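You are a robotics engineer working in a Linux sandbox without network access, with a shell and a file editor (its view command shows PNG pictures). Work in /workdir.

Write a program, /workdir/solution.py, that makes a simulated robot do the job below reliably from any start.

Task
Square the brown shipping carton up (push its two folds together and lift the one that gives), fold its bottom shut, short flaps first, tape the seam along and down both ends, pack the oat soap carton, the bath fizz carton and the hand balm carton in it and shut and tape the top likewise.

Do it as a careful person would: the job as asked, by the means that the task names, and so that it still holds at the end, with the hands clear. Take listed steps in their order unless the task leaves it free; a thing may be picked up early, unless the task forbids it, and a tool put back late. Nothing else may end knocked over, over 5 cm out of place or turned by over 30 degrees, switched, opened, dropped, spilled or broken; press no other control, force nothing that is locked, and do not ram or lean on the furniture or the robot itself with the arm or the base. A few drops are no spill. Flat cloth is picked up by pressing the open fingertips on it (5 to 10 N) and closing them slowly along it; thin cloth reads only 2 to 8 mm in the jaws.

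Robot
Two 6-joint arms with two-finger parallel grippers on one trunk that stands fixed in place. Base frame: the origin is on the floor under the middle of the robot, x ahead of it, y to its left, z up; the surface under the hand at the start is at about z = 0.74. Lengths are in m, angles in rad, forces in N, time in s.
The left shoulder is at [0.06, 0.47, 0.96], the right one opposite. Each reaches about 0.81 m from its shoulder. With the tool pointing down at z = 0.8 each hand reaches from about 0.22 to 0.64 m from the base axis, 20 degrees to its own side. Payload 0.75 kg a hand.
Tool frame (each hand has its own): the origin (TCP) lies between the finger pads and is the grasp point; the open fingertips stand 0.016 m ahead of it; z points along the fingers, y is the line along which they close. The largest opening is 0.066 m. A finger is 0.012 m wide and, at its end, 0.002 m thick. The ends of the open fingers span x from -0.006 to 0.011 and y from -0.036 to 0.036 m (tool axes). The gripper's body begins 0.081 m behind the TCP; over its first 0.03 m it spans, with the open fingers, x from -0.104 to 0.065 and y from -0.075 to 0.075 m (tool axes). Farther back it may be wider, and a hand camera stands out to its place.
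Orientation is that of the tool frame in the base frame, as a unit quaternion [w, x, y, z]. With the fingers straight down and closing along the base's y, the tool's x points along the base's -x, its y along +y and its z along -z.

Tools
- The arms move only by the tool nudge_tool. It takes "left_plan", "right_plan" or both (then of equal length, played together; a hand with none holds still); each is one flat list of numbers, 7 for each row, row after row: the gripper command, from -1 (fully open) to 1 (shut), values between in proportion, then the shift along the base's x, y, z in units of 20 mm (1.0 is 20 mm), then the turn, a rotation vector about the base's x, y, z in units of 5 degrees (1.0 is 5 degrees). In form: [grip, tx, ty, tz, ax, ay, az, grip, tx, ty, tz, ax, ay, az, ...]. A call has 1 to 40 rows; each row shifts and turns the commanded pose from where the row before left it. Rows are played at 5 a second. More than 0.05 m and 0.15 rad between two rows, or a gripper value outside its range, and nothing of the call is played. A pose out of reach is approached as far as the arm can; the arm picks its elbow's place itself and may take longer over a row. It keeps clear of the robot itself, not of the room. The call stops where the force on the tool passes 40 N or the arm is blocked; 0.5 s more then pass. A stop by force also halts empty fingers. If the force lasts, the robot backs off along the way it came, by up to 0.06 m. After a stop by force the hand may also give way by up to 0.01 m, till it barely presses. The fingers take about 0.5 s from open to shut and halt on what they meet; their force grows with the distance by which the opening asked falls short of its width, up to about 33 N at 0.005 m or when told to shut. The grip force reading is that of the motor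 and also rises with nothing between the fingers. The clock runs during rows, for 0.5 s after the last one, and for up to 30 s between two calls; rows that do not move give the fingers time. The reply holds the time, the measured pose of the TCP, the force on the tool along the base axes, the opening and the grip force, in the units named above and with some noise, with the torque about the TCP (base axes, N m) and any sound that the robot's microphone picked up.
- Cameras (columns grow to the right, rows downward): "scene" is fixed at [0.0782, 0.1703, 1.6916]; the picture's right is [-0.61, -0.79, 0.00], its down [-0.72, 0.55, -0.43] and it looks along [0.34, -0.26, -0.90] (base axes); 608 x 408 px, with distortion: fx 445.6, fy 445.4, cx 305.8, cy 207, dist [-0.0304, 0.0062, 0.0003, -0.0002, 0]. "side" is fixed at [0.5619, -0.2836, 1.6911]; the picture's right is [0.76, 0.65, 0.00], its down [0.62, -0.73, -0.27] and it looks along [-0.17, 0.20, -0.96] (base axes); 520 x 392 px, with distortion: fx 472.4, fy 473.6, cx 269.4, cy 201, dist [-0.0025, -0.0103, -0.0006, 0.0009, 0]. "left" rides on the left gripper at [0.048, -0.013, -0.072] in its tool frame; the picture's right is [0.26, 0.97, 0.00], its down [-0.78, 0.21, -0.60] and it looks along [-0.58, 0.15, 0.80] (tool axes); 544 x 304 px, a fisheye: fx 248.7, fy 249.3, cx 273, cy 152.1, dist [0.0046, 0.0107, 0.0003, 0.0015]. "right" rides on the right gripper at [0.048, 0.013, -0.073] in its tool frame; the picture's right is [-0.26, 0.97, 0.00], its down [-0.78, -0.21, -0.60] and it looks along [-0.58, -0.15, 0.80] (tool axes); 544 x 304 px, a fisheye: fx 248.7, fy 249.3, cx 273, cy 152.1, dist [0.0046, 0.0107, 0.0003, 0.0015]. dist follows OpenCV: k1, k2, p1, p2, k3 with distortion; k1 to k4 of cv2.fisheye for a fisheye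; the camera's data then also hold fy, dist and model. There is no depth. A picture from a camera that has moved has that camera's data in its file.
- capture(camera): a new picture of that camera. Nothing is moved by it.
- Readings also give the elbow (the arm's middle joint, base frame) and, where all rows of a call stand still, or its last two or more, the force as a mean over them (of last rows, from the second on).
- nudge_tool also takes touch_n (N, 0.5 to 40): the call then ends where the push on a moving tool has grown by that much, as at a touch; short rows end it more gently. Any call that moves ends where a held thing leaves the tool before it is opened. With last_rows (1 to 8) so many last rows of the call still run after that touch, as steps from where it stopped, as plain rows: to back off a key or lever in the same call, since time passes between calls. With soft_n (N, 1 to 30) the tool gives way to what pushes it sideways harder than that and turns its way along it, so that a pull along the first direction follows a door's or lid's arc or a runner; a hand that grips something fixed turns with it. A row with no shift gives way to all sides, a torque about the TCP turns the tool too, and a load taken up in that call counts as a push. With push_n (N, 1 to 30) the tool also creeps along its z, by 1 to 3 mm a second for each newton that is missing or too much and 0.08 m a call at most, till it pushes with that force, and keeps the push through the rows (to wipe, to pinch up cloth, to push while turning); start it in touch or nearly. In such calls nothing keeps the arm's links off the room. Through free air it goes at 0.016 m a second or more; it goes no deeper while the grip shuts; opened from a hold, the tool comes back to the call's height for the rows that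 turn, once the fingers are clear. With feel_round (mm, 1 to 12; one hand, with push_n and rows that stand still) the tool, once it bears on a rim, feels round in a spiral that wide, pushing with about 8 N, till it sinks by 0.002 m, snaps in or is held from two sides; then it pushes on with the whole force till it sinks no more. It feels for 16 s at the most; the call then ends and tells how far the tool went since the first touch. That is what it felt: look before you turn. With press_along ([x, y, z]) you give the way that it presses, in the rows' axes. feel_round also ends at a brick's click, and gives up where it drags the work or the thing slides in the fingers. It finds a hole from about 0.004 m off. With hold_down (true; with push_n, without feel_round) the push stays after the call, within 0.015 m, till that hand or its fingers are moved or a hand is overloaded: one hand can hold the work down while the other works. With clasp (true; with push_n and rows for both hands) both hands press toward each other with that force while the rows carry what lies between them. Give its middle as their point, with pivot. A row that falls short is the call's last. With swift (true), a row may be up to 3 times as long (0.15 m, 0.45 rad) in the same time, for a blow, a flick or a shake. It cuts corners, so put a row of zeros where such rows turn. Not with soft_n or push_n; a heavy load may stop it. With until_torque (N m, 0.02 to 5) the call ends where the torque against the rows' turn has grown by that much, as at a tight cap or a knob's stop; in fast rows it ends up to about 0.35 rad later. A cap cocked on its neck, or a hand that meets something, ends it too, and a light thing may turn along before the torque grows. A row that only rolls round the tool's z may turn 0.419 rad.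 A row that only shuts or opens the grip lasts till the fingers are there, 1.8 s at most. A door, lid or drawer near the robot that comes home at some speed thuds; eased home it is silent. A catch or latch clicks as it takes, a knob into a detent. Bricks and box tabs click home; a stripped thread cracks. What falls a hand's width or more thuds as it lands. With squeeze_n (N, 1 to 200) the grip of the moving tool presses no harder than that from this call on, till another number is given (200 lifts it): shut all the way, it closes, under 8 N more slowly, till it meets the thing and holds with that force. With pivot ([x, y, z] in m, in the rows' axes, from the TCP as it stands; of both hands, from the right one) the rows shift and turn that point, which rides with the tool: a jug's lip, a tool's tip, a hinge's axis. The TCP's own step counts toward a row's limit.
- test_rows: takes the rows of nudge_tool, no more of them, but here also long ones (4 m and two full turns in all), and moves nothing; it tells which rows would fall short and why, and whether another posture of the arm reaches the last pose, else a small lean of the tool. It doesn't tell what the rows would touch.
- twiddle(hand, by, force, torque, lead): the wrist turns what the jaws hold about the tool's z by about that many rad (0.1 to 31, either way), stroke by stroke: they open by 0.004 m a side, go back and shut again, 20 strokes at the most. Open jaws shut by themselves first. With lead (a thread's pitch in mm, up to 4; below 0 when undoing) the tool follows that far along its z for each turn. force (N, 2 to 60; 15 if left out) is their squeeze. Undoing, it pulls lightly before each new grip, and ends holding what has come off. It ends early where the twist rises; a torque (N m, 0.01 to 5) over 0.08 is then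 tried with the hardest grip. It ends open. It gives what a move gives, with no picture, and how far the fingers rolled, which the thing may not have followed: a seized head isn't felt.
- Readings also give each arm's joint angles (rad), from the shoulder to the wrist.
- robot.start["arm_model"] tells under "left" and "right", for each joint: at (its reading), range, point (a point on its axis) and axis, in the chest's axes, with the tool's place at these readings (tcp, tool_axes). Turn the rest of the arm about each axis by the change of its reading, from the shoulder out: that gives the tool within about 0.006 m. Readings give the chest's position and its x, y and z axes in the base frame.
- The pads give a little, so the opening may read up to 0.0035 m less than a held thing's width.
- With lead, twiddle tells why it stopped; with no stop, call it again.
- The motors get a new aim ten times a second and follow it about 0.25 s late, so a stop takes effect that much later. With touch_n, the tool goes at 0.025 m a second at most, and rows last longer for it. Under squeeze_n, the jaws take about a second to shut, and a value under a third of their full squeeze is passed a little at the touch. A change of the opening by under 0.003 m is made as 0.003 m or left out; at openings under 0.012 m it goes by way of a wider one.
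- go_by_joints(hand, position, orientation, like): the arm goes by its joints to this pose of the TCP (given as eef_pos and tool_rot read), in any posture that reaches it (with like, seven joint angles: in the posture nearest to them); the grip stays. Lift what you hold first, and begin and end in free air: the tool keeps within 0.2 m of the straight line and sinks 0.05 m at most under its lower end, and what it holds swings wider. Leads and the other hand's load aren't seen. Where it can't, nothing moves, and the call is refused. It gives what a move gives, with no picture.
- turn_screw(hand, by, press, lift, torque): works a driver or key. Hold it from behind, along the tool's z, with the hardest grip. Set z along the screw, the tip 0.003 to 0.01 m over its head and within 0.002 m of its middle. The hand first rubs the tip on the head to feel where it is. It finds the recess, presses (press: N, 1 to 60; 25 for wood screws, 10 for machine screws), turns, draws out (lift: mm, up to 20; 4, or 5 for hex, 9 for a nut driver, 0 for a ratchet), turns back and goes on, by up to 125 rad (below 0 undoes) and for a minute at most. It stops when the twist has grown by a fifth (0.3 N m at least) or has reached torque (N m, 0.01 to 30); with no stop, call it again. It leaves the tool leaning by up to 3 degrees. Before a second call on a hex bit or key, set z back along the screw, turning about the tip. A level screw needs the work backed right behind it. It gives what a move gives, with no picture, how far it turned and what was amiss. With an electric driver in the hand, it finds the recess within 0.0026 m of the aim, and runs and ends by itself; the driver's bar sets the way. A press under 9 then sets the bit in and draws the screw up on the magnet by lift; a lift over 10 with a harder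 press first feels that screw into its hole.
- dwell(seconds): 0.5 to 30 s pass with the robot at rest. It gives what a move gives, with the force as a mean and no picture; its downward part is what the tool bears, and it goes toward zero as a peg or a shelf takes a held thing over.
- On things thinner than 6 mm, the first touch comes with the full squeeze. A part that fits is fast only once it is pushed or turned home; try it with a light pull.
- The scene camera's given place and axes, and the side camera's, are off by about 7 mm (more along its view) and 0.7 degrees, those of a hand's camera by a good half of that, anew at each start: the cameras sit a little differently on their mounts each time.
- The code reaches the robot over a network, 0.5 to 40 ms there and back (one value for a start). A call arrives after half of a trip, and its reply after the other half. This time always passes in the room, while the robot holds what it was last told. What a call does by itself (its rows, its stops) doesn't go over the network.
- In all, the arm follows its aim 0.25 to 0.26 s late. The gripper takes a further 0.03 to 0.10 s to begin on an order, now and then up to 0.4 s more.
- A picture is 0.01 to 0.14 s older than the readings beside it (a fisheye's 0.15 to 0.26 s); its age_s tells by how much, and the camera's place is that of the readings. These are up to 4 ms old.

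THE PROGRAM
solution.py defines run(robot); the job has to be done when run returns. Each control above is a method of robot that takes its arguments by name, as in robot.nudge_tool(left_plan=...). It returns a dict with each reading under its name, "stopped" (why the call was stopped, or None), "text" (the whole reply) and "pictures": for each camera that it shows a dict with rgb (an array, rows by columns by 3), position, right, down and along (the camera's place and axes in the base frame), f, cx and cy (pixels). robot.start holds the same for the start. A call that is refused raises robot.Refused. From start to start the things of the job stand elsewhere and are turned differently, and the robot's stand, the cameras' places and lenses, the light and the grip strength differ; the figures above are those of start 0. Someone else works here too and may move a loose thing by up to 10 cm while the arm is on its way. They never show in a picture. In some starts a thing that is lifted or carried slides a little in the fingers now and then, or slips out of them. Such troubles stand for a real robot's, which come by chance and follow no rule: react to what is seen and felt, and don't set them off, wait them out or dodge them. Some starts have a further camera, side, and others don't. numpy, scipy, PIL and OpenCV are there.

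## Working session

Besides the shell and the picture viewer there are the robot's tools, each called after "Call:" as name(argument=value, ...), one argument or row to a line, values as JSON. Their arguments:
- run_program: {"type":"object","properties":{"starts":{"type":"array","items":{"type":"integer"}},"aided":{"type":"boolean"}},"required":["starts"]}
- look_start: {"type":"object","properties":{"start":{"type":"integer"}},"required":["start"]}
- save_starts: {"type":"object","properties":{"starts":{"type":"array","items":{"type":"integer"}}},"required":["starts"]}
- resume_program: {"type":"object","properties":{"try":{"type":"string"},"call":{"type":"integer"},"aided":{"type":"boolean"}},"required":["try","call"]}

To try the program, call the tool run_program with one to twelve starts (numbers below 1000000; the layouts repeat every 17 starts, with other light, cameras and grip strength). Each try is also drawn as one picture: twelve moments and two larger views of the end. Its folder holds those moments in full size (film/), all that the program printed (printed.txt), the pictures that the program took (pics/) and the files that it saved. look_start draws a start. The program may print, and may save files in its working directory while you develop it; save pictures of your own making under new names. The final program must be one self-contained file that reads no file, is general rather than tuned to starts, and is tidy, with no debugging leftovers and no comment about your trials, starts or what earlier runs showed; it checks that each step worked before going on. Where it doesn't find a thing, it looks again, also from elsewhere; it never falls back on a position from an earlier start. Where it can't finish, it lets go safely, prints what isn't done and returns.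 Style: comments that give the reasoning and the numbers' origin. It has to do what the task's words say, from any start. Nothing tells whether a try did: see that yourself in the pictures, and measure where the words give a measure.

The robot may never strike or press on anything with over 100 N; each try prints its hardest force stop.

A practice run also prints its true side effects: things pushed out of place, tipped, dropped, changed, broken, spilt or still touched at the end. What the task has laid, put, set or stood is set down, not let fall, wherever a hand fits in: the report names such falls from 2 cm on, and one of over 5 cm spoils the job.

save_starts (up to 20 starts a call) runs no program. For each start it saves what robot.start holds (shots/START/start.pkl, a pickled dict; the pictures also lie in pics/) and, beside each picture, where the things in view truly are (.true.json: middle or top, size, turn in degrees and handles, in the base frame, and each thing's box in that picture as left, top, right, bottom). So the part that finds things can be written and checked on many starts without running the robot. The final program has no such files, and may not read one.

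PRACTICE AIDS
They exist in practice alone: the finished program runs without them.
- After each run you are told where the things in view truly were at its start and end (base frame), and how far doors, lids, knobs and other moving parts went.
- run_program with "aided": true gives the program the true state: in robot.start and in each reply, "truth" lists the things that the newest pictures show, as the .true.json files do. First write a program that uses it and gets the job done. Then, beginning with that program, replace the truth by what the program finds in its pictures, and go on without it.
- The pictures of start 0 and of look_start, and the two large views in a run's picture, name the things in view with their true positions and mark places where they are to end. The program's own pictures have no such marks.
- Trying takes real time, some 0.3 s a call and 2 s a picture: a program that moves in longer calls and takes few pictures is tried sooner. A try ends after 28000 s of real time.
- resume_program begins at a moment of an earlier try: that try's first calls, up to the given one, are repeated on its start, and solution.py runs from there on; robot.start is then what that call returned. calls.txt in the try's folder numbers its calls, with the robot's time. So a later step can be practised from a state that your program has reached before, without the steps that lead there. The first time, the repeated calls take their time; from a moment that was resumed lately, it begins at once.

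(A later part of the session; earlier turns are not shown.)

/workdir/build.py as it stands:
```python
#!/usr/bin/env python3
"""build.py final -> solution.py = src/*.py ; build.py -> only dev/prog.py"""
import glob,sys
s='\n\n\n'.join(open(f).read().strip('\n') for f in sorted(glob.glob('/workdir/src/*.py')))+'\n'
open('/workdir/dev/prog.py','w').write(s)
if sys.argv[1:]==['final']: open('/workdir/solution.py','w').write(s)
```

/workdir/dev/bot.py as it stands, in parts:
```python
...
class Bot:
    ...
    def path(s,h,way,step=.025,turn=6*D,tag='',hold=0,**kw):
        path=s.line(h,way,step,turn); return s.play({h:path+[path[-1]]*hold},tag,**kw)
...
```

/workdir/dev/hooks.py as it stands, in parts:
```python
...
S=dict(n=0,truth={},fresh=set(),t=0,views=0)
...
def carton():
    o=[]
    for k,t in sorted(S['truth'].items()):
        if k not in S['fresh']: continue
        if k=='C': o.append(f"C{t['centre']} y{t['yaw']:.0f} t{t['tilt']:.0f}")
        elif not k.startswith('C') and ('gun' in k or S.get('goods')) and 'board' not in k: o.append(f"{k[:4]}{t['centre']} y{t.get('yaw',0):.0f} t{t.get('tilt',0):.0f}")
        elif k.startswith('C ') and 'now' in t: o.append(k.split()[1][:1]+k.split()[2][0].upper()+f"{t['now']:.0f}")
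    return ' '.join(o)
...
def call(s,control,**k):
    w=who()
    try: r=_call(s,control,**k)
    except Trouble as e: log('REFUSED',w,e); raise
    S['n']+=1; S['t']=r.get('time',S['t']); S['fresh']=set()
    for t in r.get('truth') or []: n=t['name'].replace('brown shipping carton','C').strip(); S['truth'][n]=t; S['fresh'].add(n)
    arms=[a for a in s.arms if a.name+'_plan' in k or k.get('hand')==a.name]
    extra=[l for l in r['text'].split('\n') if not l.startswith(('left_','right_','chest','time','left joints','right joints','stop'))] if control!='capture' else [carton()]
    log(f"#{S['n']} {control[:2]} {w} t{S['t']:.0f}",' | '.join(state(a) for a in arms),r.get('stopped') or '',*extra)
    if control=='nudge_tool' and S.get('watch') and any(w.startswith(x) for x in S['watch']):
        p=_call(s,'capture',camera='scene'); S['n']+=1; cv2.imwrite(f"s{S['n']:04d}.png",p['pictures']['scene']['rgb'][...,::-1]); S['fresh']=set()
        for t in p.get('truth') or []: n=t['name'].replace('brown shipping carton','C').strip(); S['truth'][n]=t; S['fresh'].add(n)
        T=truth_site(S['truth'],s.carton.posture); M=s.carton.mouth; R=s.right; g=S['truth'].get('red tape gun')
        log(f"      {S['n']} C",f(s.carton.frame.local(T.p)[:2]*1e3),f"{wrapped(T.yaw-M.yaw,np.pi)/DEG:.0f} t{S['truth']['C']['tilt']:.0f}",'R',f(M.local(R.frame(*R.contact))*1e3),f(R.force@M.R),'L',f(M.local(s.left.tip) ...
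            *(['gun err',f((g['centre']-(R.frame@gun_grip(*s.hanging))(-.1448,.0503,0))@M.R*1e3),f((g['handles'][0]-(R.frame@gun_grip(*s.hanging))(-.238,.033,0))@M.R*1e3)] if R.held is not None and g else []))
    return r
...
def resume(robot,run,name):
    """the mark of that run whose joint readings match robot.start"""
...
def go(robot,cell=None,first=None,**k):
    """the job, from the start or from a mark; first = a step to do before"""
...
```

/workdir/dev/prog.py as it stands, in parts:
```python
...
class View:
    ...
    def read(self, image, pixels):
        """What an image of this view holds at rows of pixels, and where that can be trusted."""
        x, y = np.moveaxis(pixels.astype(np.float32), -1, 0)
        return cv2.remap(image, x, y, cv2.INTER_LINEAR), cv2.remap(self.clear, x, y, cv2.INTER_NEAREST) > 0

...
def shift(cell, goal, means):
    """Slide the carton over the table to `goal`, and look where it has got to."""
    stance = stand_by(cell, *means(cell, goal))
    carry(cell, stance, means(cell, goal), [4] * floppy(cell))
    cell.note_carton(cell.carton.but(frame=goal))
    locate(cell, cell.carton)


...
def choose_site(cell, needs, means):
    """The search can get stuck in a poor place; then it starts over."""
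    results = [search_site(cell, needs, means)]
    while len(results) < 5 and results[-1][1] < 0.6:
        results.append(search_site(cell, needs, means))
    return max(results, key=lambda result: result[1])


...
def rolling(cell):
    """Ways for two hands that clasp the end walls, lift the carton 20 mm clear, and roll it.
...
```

```bash
cd /workdir; python3 - <<'E'
p='dev/hooks.py'; s=open(p).read()
s=s.replace("""t{S['truth']['C']['tilt']:.0f}",'R',""","""t{S['truth']['C']['tilt']:.0f}",*[x for x in carton().split() if x[:2]=='lW'],'R',""")
open(p,'w').write(s)
E
cat src/20_arm.py; grep -n "^MARK\|^STEP" runs/069_start9/log.txt | head -8
```

```text
# ======================================================================================
# The arms
# ======================================================================================

# Link lengths and joint ranges are those of robot.start["arm_model"]. The reading's third
# joint is fixed at zero and left out. All poses in this program are of the fingertips.
UPPER_ARM = vec(0.0595, 0, 0.3)
FOREARM, WRIST_TO_TIP, TCP_TO_TIP = 0.3, 0.216, 0.016
CRANK = np.arctan2(UPPER_ARM[0], UPPER_ARM[2])
LOWEST = vec(-3.054, -1.815, CRANK + 10 * DEG, -3.054, -1.833, -3.054)  # elbow never straight
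HIGHEST = vec(3.054, 1.222, 3.107, 3.054, 2.199, 3.054)
SWING = vec(0.5, 0.5, 0.4, 0.2, 0.2, 0.12)  # about how far the hand moves for each joint's radian
WIDEST = 0.066

# The joints act as springs with dry friction. STIFFNESS (N m per rad) is the force reading
# over the joints' lag; DRAG is the lag that is left after a move in free air.
STIFFNESS = vec(68, 220, 260, 54, 86, 13)
DRAG = vec(0.2, 0.5, 0.4, 0.1, 0.2, 0.1) * DEG
SAG = 8.0  # the arms also droop as if this weight hung from the wrist
# The weight of such an arm, lumped at elbow, wrist and fingertips, and the torque (N m) that
# the shoulder can just lift. A stretched arm with the tape gun in its hand exceeds that.
OWN_WEIGHT, STALL = vec(8.6, 8.2, 3.2), 10.1
NO_LOAD = np.zeros(3), 0.0
A_TOUCH = 13  # newtons: more than the force reading jumps in free air, when the friction changes sides

# The right gripper, measured in pictures, in mm from the fingertips along the tool's axes.
# The left one is its mirror image.
GRIPPER = np.vstack([Block(vec(*low) / 1000, vec(*high) / 1000).skin() for low, high in (
    ((-35, -75, -118), (30, 75, -97)),     # finger rail
    ((30, 0, -114), (65, 28, -78)),        # hand camera
    ((-42, -25, -151), (20, 25, -116)),    # motor
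    ((-122, -28, -154), (-40, 28, -114)),  # bracket with a second, larger camera
    ((-30, -36, -231), (30, 36, -151)))])  # wrist
# One finger: a chisel of 12 x 2 mm that swells to 56 x 26 mm over its first 54 mm.
FINGER = np.array([(side * (0.006 + 0.022 * swell), back * (0.002 + 0.024 * swell), -depth)
                   for depth in np.arange(0, 0.098, 0.009)
                   for swell in [min(1, depth / 0.054)]
                   for side in (-1, 0, 1) for back in (0, 1)])
SLEEVE = 0.028 * Rz(np.arange(8) * np.pi / 4) @ X  # a ring round the forearm

# Where the hand cameras nominally sit, in the same axes (from the cameras' own data).
MOUNT = {"left": Frame(vec(0.048, -0.013, -0.089), turned([-0.544, -0.419, 1.264])),
         "right": Frame(vec(0.048, 0.013, -0.089), turned([-0.448, -0.583, 1.760]))}


@dataclass(frozen=True)
class Aim:
    """What a hand is to do: fingertip place, tool axes, opening, and a force to exert."""

    tip: np.ndarray
    R: np.ndarray
    gap: float = 0.0
    push: np.ndarray = field(default_factory=lambda: np.zeros(3))

    def but(self, **changes):
        return replace(self, **changes)

    def shifted(self, step):
        return replace(self, tip=self.tip + step)

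    def toward(self, other, part):
        return Aim(self.tip + part * (other.tip - self.tip),
                   turned(part * turn_of(other.R @ self.R.T)) @ self.R,
                   self.gap + part * (other.gap - self.gap),
                   self.push + part * (other.push - self.push))

    def within(self, frame, swivel=0.0, spin=0.0):
        """This aim was given in `frame`; the same in the base frame. The hand may also be
        turned (degrees) about the upright through its tips, and about its own axis."""
        R = Rz(swivel * DEG) @ self.R @ Rz(spin * DEG) if swivel or spin else self.R
        return Aim(frame(*self.tip), frame.R @ R, self.gap, frame.R @ self.push)


class Arm:
    """One arm: its kinematics, its calibration, its last readings and its last order."""

    def __init__(self, name):
        self.name = name
        self.side = 1 if name == "right" else -1  # also the end of the carton that it works at
        self.shoulder = vec(0.06, -0.47 * self.side, 0.96)
        # Six joint offsets, the camera's shift and turn on its mount, the base's shift.
        self.errors = np.zeros(15)
        self.slack = np.zeros(6)    # -1 to 1: which way each joint's friction last resisted
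        self.bias = np.zeros(6)     # correction of place and turn, found by `Rig.trim`
        self.contact = np.zeros(3)  # the point that does the work, in the tool's axes
        self.load = NO_LOAD         # (middle in the tool's axes, weight) of a held thing
        self.held = None            # points on it, in the tool's axes
        self.cargo = None           # its name
        self.put_back = None        # a function that takes it back to where it lay
        self.aim = self.wanted = self.ordered = self.accepted = None
        self.angles = self.residue = self.force = self.gap = None

    # ---- kinematics

    def links(self, q, nominal=False):
        """Fingertip frame, then a point on each joint's axis and that axis."""
        shoulder = self.shoulder if nominal else self.shoulder + self.errors[12:]
        upper = Rz(self.side * q[0]) @ Ry(q[1])
        fore = upper @ Ry(q[2])
        rolled = fore @ Rz(self.side * q[3])
        R = rolled @ Ry(q[4]) @ Rz(self.side * q[5])
        elbow = shoulder + upper @ UPPER_ARM
        wrist = elbow + FOREARM * fore[:, 2]
        points = np.array([shoulder, shoulder, elbow, elbow, wrist, wrist])
        axes = np.array([self.side * Z, upper[:, 1], upper[:, 1], self.side * fore[:, 2],
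                         rolled[:, 1], self.side * R[:, 2]])
        return Frame(wrist + WRIST_TO_TIP * R[:, 2], R), points, axes

    def jacobian(self, q, point):
        _, points, axes = self.links(q)
        return np.vstack([np.cross(axes, point - points).T, axes.T])

    def solve(self, tip, R, bend=1):
        """Joint angles for one pose or many. `bend` is the sign of the wrist's bend."""
        x, y, z = np.moveaxis(tip - WRIST_TO_TIP * R[..., 2] - self.shoulder - self.errors[12:], -1, 0)
        upper, out = length(UPPER_ARM), np.hypot(x, y)
        cosine = (out ** 2 + z ** 2 - upper ** 2 - FOREARM ** 2) / (2 * upper * FOREARM)
        elbow = np.arccos(np.clip(cosine, -1, 1))
        waist = np.arctan2(y, x)
        lift = np.arctan2(out, z) - np.arctan2(FOREARM * np.sin(elbow), upper + FOREARM * np.cos(elbow))
        M = Ry(-lift - elbow) @ Rz(-waist) @ R
        return np.stack([self.side * waist, lift - CRANK, elbow + CRANK,
                         self.side * np.arctan2(bend * M[..., 1, 2], bend * M[..., 0, 2]),
                         bend * np.arccos(np.clip(M[..., 2, 2], -1, 1)),
                         self.side * np.arctan2(bend * M[..., 2, 1], -bend * M[..., 2, 0])], -1)

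    def room(self, q):
        """The least angle left to a joint's end, or to a straight wrist (which is singular)."""
        read = q - self.errors[:6]
        return min(np.min(read - LOWEST), np.min(HIGHEST - read), np.min(np.abs(read[..., 4])))

    def comfortable(self, q):
        """Whether a posture is fit to be chosen freely. A nearly straight elbow can snap through."""
        return self.room(q) > 5 * DEG and q[2] > CRANK + 35 * DEG

    def reserve(self, q, load):
        """The torque that the shoulder has left for lifting."""
        hand, points, axes = self.links(q)
        levers = np.vstack([points[2], points[4], hand.p, hand(*load[0])]) - points[0]
        return STALL - np.r_[OWN_WEIGHT, load[1]] @ np.cross(Z, levers) @ axes[1]

    def best_bend(self, aims):
        """The room along a path, and the bend that gives it. A joint that jumps has none."""
        tips, turns = np.array([a.tip for a in aims]), np.array([a.R for a in aims])
        paths = {bend: self.solve(tips, turns, bend) for bend in (1, -1)}
        return max((-1 if (np.abs(np.diff(q, axis=0)) > np.pi / 2).any() else self.room(q), bend)
                   for bend, q in paths.items())

    def shape(self, q, gap, held, bare=0.0):
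        """Points on forearm, gripper and what it holds, without the fingers' first `bare` m."""
        hand, (_, _, elbow, _, wrist, _), axes = self.links(q)
        finger = FINGER[FINGER[:, 2] <= -bare] + gap / 2 * Y
        own = [GRIPPER * (1, self.side, 1), finger, finger * (1, -1, 1)]
        if held is not None:
            own.append(held)
        ring = SLEEVE @ axes_from(axes[3], axes[2]).T
        forearm = np.linspace(elbow, wrist, 12)[:, None] + ring
        return np.vstack([hand.world(np.vstack(own)), forearm.reshape(-1, 3)])

    def cloud(self):
        """The arm's present shape, ready for asking distances."""
        return cKDTree(self.shape(self.q, self.gap, self.held))

    # ---- readings

    def take(self, reply):
        self.angles = np.delete(reply[self.name + "_joint angles"], 2)
        tcp = self.links(self.angles, nominal=True)[0](0, 0, -TCP_TO_TIP)
        self.residue = reply[self.name + "_eef_pos"] - tcp  # the place is read more finely
        self.force = np.array(reply[self.name + "_wrist_force"])
        self.gap = reply[self.name + "_width"]

    @property
    def q(self):
        return self.angles + self.errors[:6]

    @property
    def frame(self):
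        hand = self.links(self.q)[0]
        return Frame(hand.p + self.residue, hand.R)

    @property
    def tip(self):
        return self.frame.p

    @property
    def bend(self):
        return 1 if self.wanted[4] >= 0 else -1

    @property
    def miss(self):
        """How far the working point and the tool's turn are from the aim."""
        place = Frame(self.aim.tip, self.aim.R)(*self.contact) - self.frame(*self.contact)
        return np.r_[place, turn_of(self.aim.R @ self.frame.R.T)]

    @property
    def busy(self):
        return self.aim.push.any()

    def accept_pose(self):
        """After a stop, the robot's order is the pose that the arm has reached."""
        self.aim = Aim(self.tip, self.frame.R, self.aim.gap if self.aim else min(self.gap, WIDEST))
        self.wanted, self.ordered = self.q, self.links(self.angles, nominal=True)[0]
        self.bias, self.slack = np.zeros(6), np.zeros(6)
        self.accepted = self.aim, self.wanted, self.ordered, self.slack

    def forget_held(self):
        self.contact, self.load = np.zeros(3), NO_LOAD
        self.held = self.cargo = self.put_back = None

    # ---- orders

    def order(self, aim, bend=None):
        """The joint angles and the pose to ask for, so that the true hand does `aim`."""
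        R = turned(self.bias[3:]) @ aim.R
        tip = aim.tip + self.bias[:3] + (aim.R - R) @ self.contact
        q = min((self.solve(tip, R, b) for b in ([bend] if bend else [1, -1])),
                key=lambda option: np.abs(option - self.wanted).sum())
        # A force comes from winding the joints' springs up by its torque. The robot takes a
        # lag of 0.13 rad for a blocked arm.
        forces = (self.contact, aim.push), (-WRIST_TO_TIP * Z, SAG * Z), (self.load[0], self.load[1] * Z)
        torque = sum(force @ self.jacobian(q, tip + R @ point)[:3] for point, force in forces)
        q = q + np.clip(torque / STIFFNESS, -0.105, 0.105)
        # Friction changes sides within the first quarter of a degree of a joint's move.
        self.slack = np.clip(self.slack + (q - self.wanted) / (0.25 * DEG), -1, 1)
        self.aim, self.wanted = aim, q
        angles = q - self.errors[:6] + self.slack * DRAG
        self.ordered = self.links(angles, nominal=True)[0]
        return angles, self.ordered


def listed(way):
    return way if isinstance(way, list) else [way]


def tcp_of(frame):
    return frame(0, 0, -TCP_TO_TIP)


def parked(arm):
    """High up and out at the side, where a hand is in nobody's way; and the wrist's bend there."""
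    return Aim(vec(0.3, -0.45 * arm.side, 1.03), DOWN, arm.aim.gap), 1


class Rig:
    """Both arms, and the blocks that they have to keep clear of."""

    def __init__(self, robot):
        self.robot = robot
        self.left, self.right = self.arms = Arm("left"), Arm("right")
        self.sounds = ""
        self.random = np.random.default_rng(0)
        # The robot's platform overhangs the table, 0.1 m higher, up to x = 0.183.
        self.things = {"table": [Block((0, -1, 0.5), (1.2, 1, TABLE))],
                       "platform": [Block((-0.25, -0.65, 0.77), (0.186, 0.65, 0.842))]}
        for arm in self.arms:
            arm.take(robot.start)
            arm.accept_pose()

    def blocks(self, *without):
        return [b for name, blocks in self.things.items() if name not in without for b in blocks]

    def other(self, arm):
        return self.left if arm is self.right else self.right

    def call(self, control, **arguments):
        """Use one of the robot's controls, and keep the arms' orders in step with the robot's."""
        try:
            reply = getattr(self.robot, control)(**arguments)
        except self.robot.Refused as why:
            for arm in self.arms:
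                arm.aim, arm.wanted, arm.ordered, arm.slack = arm.accepted
            raise Refusal(f"the robot refused a move: {why}") from None
        self.sounds += "".join(line for line in reply["text"].split("\n") if "heard" in line)
        if "left_eef_pos" not in reply:
            return reply
        for arm in self.arms:
            arm.take(reply)
            aim, bias = arm.aim, arm.bias
            if reply["stopped"] or f"{arm.name} hand out of reach" in reply["text"]:
                arm.accept_pose()
            if arm.name + "_plan" not in arguments and arguments.get("hand") != arm.name:
                arm.aim, arm.bias = aim, bias  # a bystander takes its aim up again
            arm.accepted = arm.aim, arm.wanted, arm.ordered, arm.slack
        for arm in self.arms:
            # Nothing that is carried is under 19 mm thick.
            if arm.held is not None and (arm.gap < 0.012 or f"({arm.name} hand): the held thing" in (reply["stopped"] or "")):
                name, points = arm.cargo, arm.frame.world(arm.held)
                self.things[name] = [Block(vec(*points.min(0)[:2], TABLE), vec(*points.max(0)[:2], TABLE + 0.06))]
                arm.forget_held()
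                raise Trouble(f"the {name} slipped out of the {arm.name} hand")
        return reply

    def move(self, ways, step=0.02, turn=5 * DEG, rest=1, **options):
        """Lead one hand or both through aims, {arm: aim or list of aims}, in straight lines.

        A row takes 0.2 s, so `step` and `turn` set the speed; `rest` rows stand still at the end.
        """
        ways = {arm: [arm.aim] + listed(way) for arm, way in ways.items()}
        rows = []
        for legs in zip(*(zip(way, way[1:]) for way in ways.values())):
            count = 1 + int(max(max(length(b.tip - a.tip) / step, length(turn_of(b.R @ a.R.T)) / turn,
                                    length(b.push - a.push) / 3) for a, b in legs) - 1e-6)
            rows += [[a.toward(b, (k + 1) / count) for a, b in legs] for k in range(count)]
        rows += rows[-1:] * rest
        while rows:
            plans, sent = {arm: [] for arm in ways}, []
            while rows and len(sent) < 34:  # a call takes 40 rows at the most
                sent += self.add_row(plans, rows[0]) * [rows.pop(0)]
            stopped = self.call("nudge_tool", **{a.name + "_plan": p for a, p in plans.items()}, **options)["stopped"]
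            if stopped:
                for arm in self.arms:
                    if arm.busy:  # the stop has taken its force off as well
                        self.move({arm: arm.aim}, rest=0)
                # The robot also stops when a flap that was only pinched leaves the fingers.
                if "held thing" not in stopped:
                    raise Trouble(stopped)
                row = re.search(r"row (\d+)", stopped)
                rows[:0] = sent[int(row[1]):] if row else []

    @staticmethod
    def add_row(plans, aims):
        """Add a row for each hand, in nudge_tool's units. Returns into how many it had to be cut."""
        steps = []
        for arm, aim in zip(plans, aims):
            before = arm.ordered
            after = arm.order(aim)[1]
            steps.append((tcp_of(after) - tcp_of(before), turn_of(after.R @ before.R.T)))
        count = 1 + int(max(max(length(shift) / 0.045, length(turn) / 0.14) for shift, turn in steps))
        for plan, aim, (shift, turn) in zip(plans.values(), aims, steps):
            grip = np.clip(1 - 2 * aim.gap / WIDEST, -1, 1)
            plan += [float(n) for n in (grip, *shift / count / 0.02, *turn / count / (5 * DEG))] * count
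        return count

    def trim(self, *arms, tries=2, within=0.0015, only=None):
        """Correct the orders by what the hands still miss; `only` along one direction or two."""
        for _ in range(tries):
            todo = []
            for arm in arms:
                miss = arm.miss if only is None else np.r_[np.atleast_2d(only) @ arm.miss[:3] @ np.atleast_2d(only), 0, 0, 0]
                if length(miss[:3]) > 0.025:
                    raise Trouble(f"something holds the {arm.name} hand back")
                if length(miss[:3]) > within or length(miss[3:]) > 1 * DEG:
                    arm.bias = arm.bias + miss
                    todo.append(arm)
            if not todo:
                return
            self.move({arm: arm.aim for arm in todo}, rest=2)

    def bear(self, arm, normal, tries=3):
        """In contact the surface decides where the tips are. Move the order along its normal
        to there, so that the hand presses with just the force of its aim."""
        for _ in range(tries):
            if abs(arm.miss[:3] @ normal) > 0.012:
                raise Trouble(f"the {arm.name} hand does not bear on what it should")
            beyond = -(arm.miss + arm.bias)[:3] @ normal
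            if abs(beyond) > 0.0007:
                arm.bias = arm.bias + np.r_[beyond * normal, 0, 0, 0]
                self.move({arm: arm.aim}, rest=2)

    def grip(self, arm, gap, **options):
        self.move({arm: arm.aim.but(gap=gap)}, rest=2, **options)

    # ---- moves through free air

    def travel(self, goals):
        """Take hands to aims, {arm: (aim, bend)}, by their joints and round whatever is in the way.

        The hand with the easier way goes first. If there is none, a free hand makes room.
        """
        waiting = dict(goals)
        free = [arm for arm in self.arms if not arm.busy]
        while waiting:
            routes = ((arm, self.route(arm, *goal, attempts)) for attempts in (0, 40, 400) for arm, goal in waiting.items())
            arm, route = next(((arm, route) for arm, route in routes if route), (None, None))
            if route:
                self.follow(arm, route, waiting.pop(arm)[0].gap)
            else:
                arm = next((arm for arm in free if self.other(arm) in waiting), None)
                route = arm and self.route(arm, *parked(arm), 400)
                if not route:
                    raise Trouble("the hands find no free way")
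                self.follow(arm, route, arm.aim.gap)
            free = [other for other in free if other is not arm]

    def park(self, *arms):
        self.travel({arm: parked(arm) for arm in arms})

    def follow(self, arm, route, gap):
        if abs(gap - arm.aim.gap) > 0.002:
            self.move({arm: arm.aim.but(gap=gap)}, rest=0)
        arm.bias = np.zeros(6)
        for start, end in zip(route, route[1:]):
            # Short legs keep go_by_joints on the line in joint space that was checked.
            stops = np.linspace(start, end, 2 + int(np.max(np.abs(end - start) / vec(45, 45, 45, 100, 70, 120) / DEG)))
            for here, there in zip(stops, stops[1:]):
                aims = [Aim(hand.p, hand.R, gap) for hand in (arm.links(q)[0] for q in np.linspace(here, there, 9)[1:])]
                try:
                    self.go_by_joints(arm, aims[-1], np.sign(there[4]))
                except Refusal:
                    # It wants more room than it needs. Rows can go the same way, but not through a straight wrist.
                    if here[4] * there[4] < 0:
                        raise
                    self.move({arm: aims}, step=0.03, turn=7 * DEG)

    def go_by_joints(self, arm, aim, bend):
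        angles, ordered = arm.order(aim, bend)
        stopped = self.call("go_by_joints", hand=arm.name, position=tcp_of(ordered).tolist(),
                            orientation=np.roll(Rotation.from_matrix(ordered.R).as_quat(), 1).tolist(),
                            like=np.insert(angles, 2, 0).tolist())["stopped"]
        if stopped:
            raise Trouble(stopped)

    def route(self, arm, aim, bend, attempts):
        """Joint angles from here to an aim: straight if that is free, else over random stations."""
        blocks, neighbour = self.blocks(), self.other(arm).cloud()

        def margins(q):
            # As shares of what is wanted: 25 mm from things, 45 mm from the other arm, 0.5 N m.
            points = arm.shape(q, aim.gap, arm.held)
            return vec(clearance(points, blocks) / 0.025, neighbour.query(points, distance_upper_bound=0.06)[0].min() / 0.045,
                       arm.reserve(q, arm.load) / 0.5)

        start, goal = arm.solve(arm.aim.tip, arm.aim.R, arm.bend), arm.solve(aim.tip, aim.R, bend)
        if arm.room(goal) <= 0 or margins(goal)[1] < 0.33:
            return None
        ends = [(q, margins(q) - 0.12) for q in (start, goal)]

        def passable(a, b):
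            # Near an end that has less than the whole margins itself, less will do.
            line = np.linspace(a, b, 3 + int(np.abs(b - a) @ SWING / 0.025))
            return all((margins(q) >= np.min([np.ones(3)] + [own + 1.2 * np.abs(q - end).max() for end, own in ends], 0)).all()
                       for q in self.random.permutation(line))

        def station(near, scatter):
            hand = arm.links(near)[0]
            inward = (arm.shoulder - hand.p) * (1, 1, 0) * self.random.uniform(0, 0.3) * (arm.reserve(near, arm.load) < 1.5)
            q = arm.solve(hand.p + inward + self.random.uniform(0.03, 0.2) * Z, hand.R, np.sign(near[4]))
            return q + scatter * self.random.normal(size=6) * vec(0.3, 0.2, 0.2, 0.4, 0.3, 0.4)

        if passable(start, goal):
            return [start, goal]
        trees = [[start]], [[goal]]
        for attempt in range(attempts):
            grown, facing = trees[attempt % 2], trees[1 - attempt % 2]
            branch = grown[self.random.integers(len(grown))]
            q = station(branch[-1], min(1.5, attempt / 40))
            x, _, z = arm.links(q)[0].p  # only over the table is the room known
            if len(branch) < 3 and x > 0.14 and z < 1.35 and arm.comfortable(q) and passable(branch[-1], q):
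                grown.append(branch + [q])
                for match in sorted(facing, key=len)[:8]:
                    if passable(q, match[-1]):
                        return (branch + [q] + match[::-1])[::1 if attempt % 2 == 0 else -1]
        return None
1:STEP finding the things take_stock wall 0s
72:MARK 69 call 69
73:STEP squaring the carton up square wall 70s
131:MARK 122 call 122
132:STEP standing it on its top roll wall 158s
189:MARK 173 call 173
190:STEP squaring the carton up recover wall 217s
213:MARK 187 call 187
```

```bash
cd /workdir; ./build.py; cat > solution.py <<'E'
import sys; sys.path.insert(0,'/workdir/dev')
from hooks import *
def run(robot):
    cell=resume(robot,'069','*')
    def first(cell):
        site,best=choose_site(cell,rolling(cell),clasping); shift(cell,site,clasping)
    go(robot,cell,first=first,stop=lambda what,name,cell: what!='first',patience=0,watch=['carry'],split=['carry'])
E
```

```text
(no output)
```

Call:
resume_program(
  try="069_start9",
  call=122,
  aided=true,
)

```text
start 9: the program ran to its end; ended at 199 s after 49 calls; force stops 0; side effects: none; picture: runs/070_start9/film.png
truly, at the start (base frame, m): brown shipping carton middle [0.43, -0.189, 0.742], turned -95.0 degrees; oat soap carton middle [0.419, 0.216, 0.764], turned 149.0 degrees; brown shipping carton inside top [0.386, -0.185, 0.818], turned -95.0 degrees; bath fizz carton middle [0.364, 0.153, 0.768], turned 149.0 degrees; hand balm carton middle [0.327, 0.082, 0.765], turned 149.0 degrees; brown shipping carton left bottom flap middle [0.349, -0.146, 0.748], turned to 0.0 degrees (shut 90.0, open 0.0); brown shipping carton front bottom flap middle [0.342, -0.181, 0.742], turned to 0.0 degrees (shut 90.0, open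 0.0); brown shipping carton left wall middle [0.433, -0.154, 0.748], turned to 2.0 degrees (shut 90.0, open 0.0); brown shipping carton back bottom flap middle [0.327, -0.33, 0.751], turned to 0.0 degrees (shut 90.0, open 0.0); brown shipping carton left top flap middle [0.518, -0.162, 0.748], turned to 0.0 degrees (shut 90.0, open 0.0); brown shipping carton back wall middle [0.416, -0.339, 0.751], turned to 178.0 degrees (shut 90.0, open 0.0); brown shipping carton front top flap middle [0.518, -0.198, 0.742], turned to 0.0 degrees (shut 90.0, open 0.0); green work board middle [0.369, 0.152, 0.744], turned 149.0 degrees; brown shipping carton back top flap middle [0.504, -0.347, 0.751], turned to 0.0 degrees (shut 90.0, open 0.0); carton leaflet middle [0.692, -0.198, 0.873], turned -106.0 degrees; red tape gun middle [0.409, -0.575, 0.769], turned 1.0 degrees
truly, at the end (base frame, m): brown shipping carton middle [0.395, -0.155, 0.742], turned -67.0 degrees; oat soap carton middle [0.419, 0.216, 0.764], turned 149.0 degrees; brown shipping carton inside top [0.354, -0.173, 0.818], turned -67.0 degrees; bath fizz carton middle [0.364, 0.153, 0.768], turned 149.0 degrees; hand balm carton middle [0.327, 0.082, 0.765], turned 149.0 degrees; brown shipping carton back bottom flap middle [0.314, -0.191, 0.895], turned to 0.0 degrees (shut 90.0, open 0.0); brown shipping carton right wall middle [0.438, -0.259, 0.819], turned to 89.4 degrees (shut 90.0, open 0.0); brown shipping carton right bottom flap middle [0.36, -0.292, 0.818], turned to -0.0 degrees (shut 90.0, open 0.0); brown shipping carton back wall middle [0.396, -0.157, 0.895], turned to 90.6 degrees (shut 90.0, open 0.0); brown shipping carton left bottom flap middle [0.274, -0.085, 0.819], turned to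 0.0 degrees (shut 90.0, open 0.0); brown shipping carton left wall middle [0.352, -0.053, 0.819], turned to 89.4 degrees (shut 90.0, open 0.0); brown shipping carton right top flap middle [0.517, -0.227, 0.818], turned to -0.0 degrees (shut 90.0, open 0.0); brown shipping carton back top flap middle [0.478, -0.123, 0.895], turned to 0.0 degrees (shut 90.0, open 0.0); brown shipping carton left top flap middle [0.431, -0.02, 0.819], turned to 0.0 degrees (shut 90.0, open 0.0); brown shipping carton front bottom flap middle [0.313, -0.19, 0.742], turned to 0.1 degrees (shut 90.0, open 0.0); red tape gun middle [0.409, -0.575, 0.769], turned 1.0 degrees
truly, parts that move: brown shipping carton left bottom flap turns from 90 (shut) to 0 (open) degrees: 0 at the start, 0 to 0 on the way, 0 at the end; brown shipping carton front bottom flap turns from 90 (shut) to 0 (open) degrees: 0 at the start, 0 to 0.1 on the way, 0.1 at the end; brown shipping carton left wall turns from 90 (shut) to 0 (open) degrees: 2 at the start, 2 to 135 on the way, 89.4 at the end; brown shipping carton back bottom flap turns from 90 (shut) to 0 (open) degrees: 0 at the start, 0 to 0 on the way, 0 at the end; brown shipping carton left top flap turns from 90 (shut) to 0 (open) degrees: 0 at the start, 0 to 0 on the way, 0 at the end; brown shipping carton back wall turns from 90 (shut) to 0 (open) degrees: 178 at the start, 45 to 178 on the way, 90.6 at the end; brown shipping carton front top flap turns from 90 (shut) to 0 (open) degrees: 0 at the start, 0 to 0 on the way, 0 at the end; brown shipping carton back top flap turns from 90 (shut) to 0 (open) degrees: 0 at the start, 0 to 0 on the way, 0 at the end
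stopped at 171
calls 171 t 198 wall 155
```

```bash
cd /workdir; W=190 ./sf 070_start9 100 190
```

```text
   confirm lying found 0.80 off [-0.4 2.4] 0.1 truth [-5 5] -0.1
#131 nu carry:1445 t172 l[432 -014 827] e[0 -1 2][0 0 -0] F[-2 2 0] w0 | r[401 -267 825] e[0 1 0][0 0 0] F[1 -1 1] w0 
      132 C [5 -5] 0 t0 lW89 R [128 0 -20] [1 1 1] L [-128 0 -18] [-1 -2 0]
#133 nu carry:1446 t173 l[432 -016 826] e[-1 -2 1][0 0 -0] F[0 1 1] w0 
      134 C [5 -5] 0 t0 lW89 R [128 0 -20] [-1 0 1] L [-126 0 -18] [-1 0 1]
#135 nu carry:1446 t174 l[434 -012 825] e[2 1 0][0 0 0] F[0 -1 0] w0 
      136 C [5 -5] 0 t0 lW89 R [128 0 -20] [-1 1 1] L [-130 1 -20] [1 0 -0]
#137 nu carry:1447 t176 l[432 -026 824] e[1 2 -1][0 0 1] F[-3 2 0] w0 | r[402 -254 824] e[0 0 -1][0 0 0] F[-1 -2 0] w0 
      138 C [4 -5] 0 t0 lW89 R [114 0 -20] [2 -1 0] L [-116 1 -20] [-2 -3 0]
#139 nu carry:1447 t177 l[432 -026 825] e[1 2 0][0 0 0] F[0 9 1] w0 | r[403 -254 824] e[1 0 -1][0 0 0] F[-2 -10 0] w0 
      140 C [4 -5] 0 t0 lW89 R [114 1 -20] [10 0 -0] L [-115 1 -20] [-9 -1 1]
#141 nu carry:1450 t178 l[430 -025 825] e[-1 3 -8][1 1 0] F[1 7 -3] w0 | r[401 -252 831] e[-2 2 -2][0 0 0] F[-2 -8 -2] w0 
      142 C [6 -7] 0 t1 lW89 R [113 -2 -14] [8 -1 -2] L [-116 -1 -19] [-7 0 -3]
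#143 nu carry:1452 t179 l[429 -025 828] e[-1 3 -5][1 1 0] F[2 7 -3] w0 
      144 C [5 -7] 0 t1 lW89 R [113 -2 -14] [7 0 -3] L [-116 -2 -16] [-7 1 -3]
#145 nu carry:1452 t181 l[429 -025 833] e[-1 3 0][1 1 0] F[2 7 -2] w0 
      146 C [2 -6] 0 t0 lW89 R [113 -1 -13] [7 0 -2] L [-116 -2 -12] [-7 1 -2]
#147 nu carry:1450 t182 l[411 -026 834] e[-1 4 1][1 1 0] F[3 3 -2] w0 | r[411 -256 833] e[-2 2 0][0 0 0] F[-3 -7 -1] w0 
      148 C [6 -10] 7 t1 lW89 R [115 9 -12] [7 -2 -1] L [-113 -19 -11] [-3 3 -2]
#149 nu carry:1450 t183 l[394 -030 834] e[1 4 1][1 1 0] F[2 3 -2] w0 | r[422 -257 834] e[-2 2 1][0 0 0] F[-2 -7 0] w0 
      150 C [9 -13] 14 t1 lW89 R [115 20 -10] [7 -1 0] L [-107 -36 -10] [-3 2 -2]
#151 nu carry:1450 t184 l[376 -036 833] e[1 4 0][1 1 0] F[1 4 -2] w0 | r[434 -257 834] e[0 2 1][0 0 0] F[-1 -7 -1] w0 
      152 C [13 -16] 22 t1 lW89 R [114 32 -11] [7 0 -1] L [-99 -54 -11] [-4 0 -2]
#153 nu carry:1450 t186 l[357 -044 835] e[0 3 2][1 1 0] F[0 2 -2] w0 | r[444 -256 835] e[0 1 2][0 0 0] F[0 -6 0] w0 
      154 C [17 -20] 29 t1 lW89 R [111 42 -10] [6 0 0] L [-88 -71 -10] [-2 0 -2]
#155 nu carry:1457 t187 l[358 -045 825] e[1 2 0][0 0 0] F[-2 8 3] w0 | r[446 -257 826] e[2 0 1][0 0 0] F[3 -7 0] w0 
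      156 C [19 -18] 30 t0 lW89 R [112 44 -18] [7 4 0] L [-87 -70 -20] [-8 -3 3]
#157 nu carry:1458 t188 l[356 -044 822] e[-1 4 -3][0 1 0] F[0 1 1] w0 | r[447 -258 826] e[3 0 1][0 0 0] F[1 -1 0] w0 
      158 C [17 -20] 30 t0 lW89 R [113 45 -19] [1 1 0] L [-89 -72 -23] [-1 0 1]
#159 nu carry:1458 t190 l[351 -029 815] e[0 4 -10][1 1 0] F[3 -3 -1] w0 | r[451 -273 825] e[1 -2 0][0 0 0] F[-3 0 0] w0 
      160 C [17 -20] 30 t0 lW89 R [127 50 -19] [1 -3 0] L [-103 -78 -30] [3 3 -1]
#161 nu carry:1458 t192 l[342 -007 897] e[0 4 -8][1 1 0] F[1 -3 -1] w0 | r[459 -296 903] e[-1 -1 -2][0 0 0] F[1 0 -2] w0 
      162 C [17 -20] 30 t0 lW89 R [149 61 58] [0 1 -2] L [-124 -90 52] [3 1 -1]
   find lying n2 (0.06,) found 0.82 at [399 -151] -67.1 off [-1 -2] 0.4 truth [-2 5] -0.1 h1.6 skew -0.4
#171 ca peek:47 t198   C[395, -155, 742] y-67 t0 bB0 bT0 bW91 fB0 lB0 lT0 lW89 rB-0 rT-0 rW89
STEP standing it on its top roll wall 155s
```

```bash
cd /workdir; W=170 ./sf 069_start9 318 470 | grep -v "nu carry"
```

```text
   find bottom up n2 (0.06,) found 0.19 at [378 -157] -82.2 off [-37 66] 7.2 truth [-6 -35] 8.8 h3.9 skew 9.3
   find bottom up n4 (0.12,) found 0.15 at [339 -154] -72.3 off [-41 27] 17.1 truth [-9 -74] 18.7 h0.0 skew 17.5
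   find bottom up n6 (0.2,) found 0.00 at [152 -396] -90.6 off [200 -162] -1.2 truth [237 -256] 0.4 h2.2 skew 16.0
PRINT Trouble while standing it on its top: cannot find the carton
#343 ca peek:47 t444   C[336, -163, 742] y-91 t0 bB0 bT0 bW108 fB0 fT0 lB0 lT0 lW72 rB-0 rT0 rW72
STEP standing it on its top recover wall 418s
#344 nu back_off:2238 t447 l[304 -088 1.087] e[0 1 0][0 0 0] F[-3 3 -1] w66 | r[234 -374 1.043] e[0 0 -0][0 0 -0] F[2 -1 1] w66 
   find lying n4 (0.12,) found 0.77 at [340 -158] -90.5 off [-21 5] -1.1 truth [-5 4] 0.5 h0.9 skew 17.9
   find flat n4 (0.12,) found 0.22 at [325 -300] -81.1 off [121 -12] 8.3 truth [137 -9] 9.9 h-3.3 skew 0.0
   find bottom up n4 (0.12,) found 0.22 at [321 -240] -53.3 off [61 -15] 36.1 truth [77 -91] 37.7 h1.6 skew 12.4
   find lying n4 (0.12,) found 0.80 at [340 -158] -91.0 off [-21 5] -1.6 truth [-5 4] -0.0 h0.8 skew 17.4
   find lying n4 (0.12,) found 0.80 at [340 -158] -90.4 off [-21 5] -1.0 truth [-5 4] 0.6 h0.9 skew 18.0
   find lying n4 (0.12,) found 0.26 at [396 -155] -90.1 off [-23 61] -0.7 truth [-9 60] 0.9 h-5.6 skew 31.0
   find lying n4 (0.12,) found 0.29 at [318 -279] -90.2 off [100 -18] -0.8 truth [117 -16] 0.8 h-15.8 skew 44.4
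   find lying n4 (0.12,) found 0.24 at [417 -208] -90.3 off [30 81] -0.9 truth [43 82] 0.7 h1.9 skew 70.1
#359 ca peek:47 t460   C[336, -163, 742] y-91 t0 bB0 bT0 bW108 fB0 fT0 lB0 lW72 rB-0 rT0 rW72
STEP squaring the carton up square wall 435s
   confirm lying found 0.67 off [1.5 -0.1] 0.3 truth [-4 4] 0.9
   find lying n2 (0.06,) found 0.72 at [386 -150] -96.0 off [-5 -3] 1.2 truth [-20 2] 1.0 h6.3 skew 18.1
   confirm lying found 0.74 off [7.0 2.2] -0.1 truth [-13 5] 0.9
   find lying n2 (0.06,) found 0.74 at [385 -165] -95.5 off [15 1] 0.5 truth [-4 4] 1.5 h1.2 skew 12.3
PRINT Trouble while squaring the carton up: the carton was not where it had been seen
#403 ca peek:47 t512   C[381, -169, 742] y-97 t0 bB0 bT0 bW102 fB0 lB0 lT0 lW78 rB-0 rT0 rW78
STEP squaring the carton up recover wall 479s
#404 nu back_off:2238 t514 l[356 000 989] e[1 0 -6][0 0 0] F[3 -4 0] w66 | r[319 -364 980] e[0 -2 0][0 0 0] F[1 0 -2] w66 
   find lying n4 (0.12,) found 0.70 at [384 -166] -96.2 off [1 -1] -0.7 truth [-3 3] 0.8 h2.7 skew 11.0
   find flat n4 (0.12,) found 0.16 at [349 -21] -89.4 off [-140 -50] 6.1 truth [-143 -50] 7.6 h-3.5 skew 0.0
   find bottom up n4 (0.12,) found 0.20 at [336 -87] -112.1 off [-73 -57] -16.6 truth [-76 -132] -15.1 h3.2 skew 10.5
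   find lying n4 (0.12,) found 0.68 at [384 -166] -96.3 off [1 -1] -0.8 truth [-3 2] 0.7 h2.6 skew 11.0
   find lying n4 (0.12,) found 0.68 at [384 -166] -96.2 off [1 -1] -0.7 truth [-3 2] 0.8 h2.4 skew 11.3
   find lying n4 (0.12,) found 0.29 at [414 -104] -96.6 off [-64 23] -1.1 truth [-69 25] 0.4 h8.2 skew 34.2
   find lying n4 (0.12,) found 0.19 at [461 -103] -95.8 off [-69 69] -0.3 truth [-75 71] 1.2 h6.0 skew 43.3
   find lying n4 (0.12,) found 0.14 at [342 -162] -95.6 off [1 -43] -0.1 truth [-2 -39] 1.4 h0.3 skew 70.5
#417 ca peek:47 t526   C[381, -169, 742] y-97 t0 bB0 bT0 bW102 fB0 fT0 lB0 lT0 lW78 rB-0 rT0 rW78
STEP standing it on its top roll wall 492s
   confirm lying found 0.49 off [-1.2 1.5] 0.6 truth [-4 4] 1.4
   find bottom up n2 (0.06,) found 0.28 at [298 -139] -83.0 off [-32 -66] 12.6 truth [-4 -146] 8.0 h0.3 skew 8.7
   find bottom up n4 (0.12,) found 0.19 at [305 -139] -90.7 off [-33 -60] 5.0 truth [-4 -140] 0.3 h6.0 skew 1.7
   find bottom up n6 (0.2,) found 0.19 at [301 -375] -91.9 off [202 -40] 3.7 truth [232 -139] -0.9 h-2.3 skew 12.7
PRINT Trouble while standing it on its top: cannot find the carton
#463 ca peek:47 t596   C[367, -144, 742] y-91 t0 bB0 bT0 bW107 fB0 lB0 lT0 lW73 rB-0 rT-0 rW73
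STEP standing it on its top recover wall 544s
#464 nu back_off:2238 t598 l[190 -051 1.001] e[0 -1 -5][1 0 0] F[2 -4 0] w66 | r[346 -308 1.084] e[0 -2 0][0 0 0] F[1 0 -2] w66 
```

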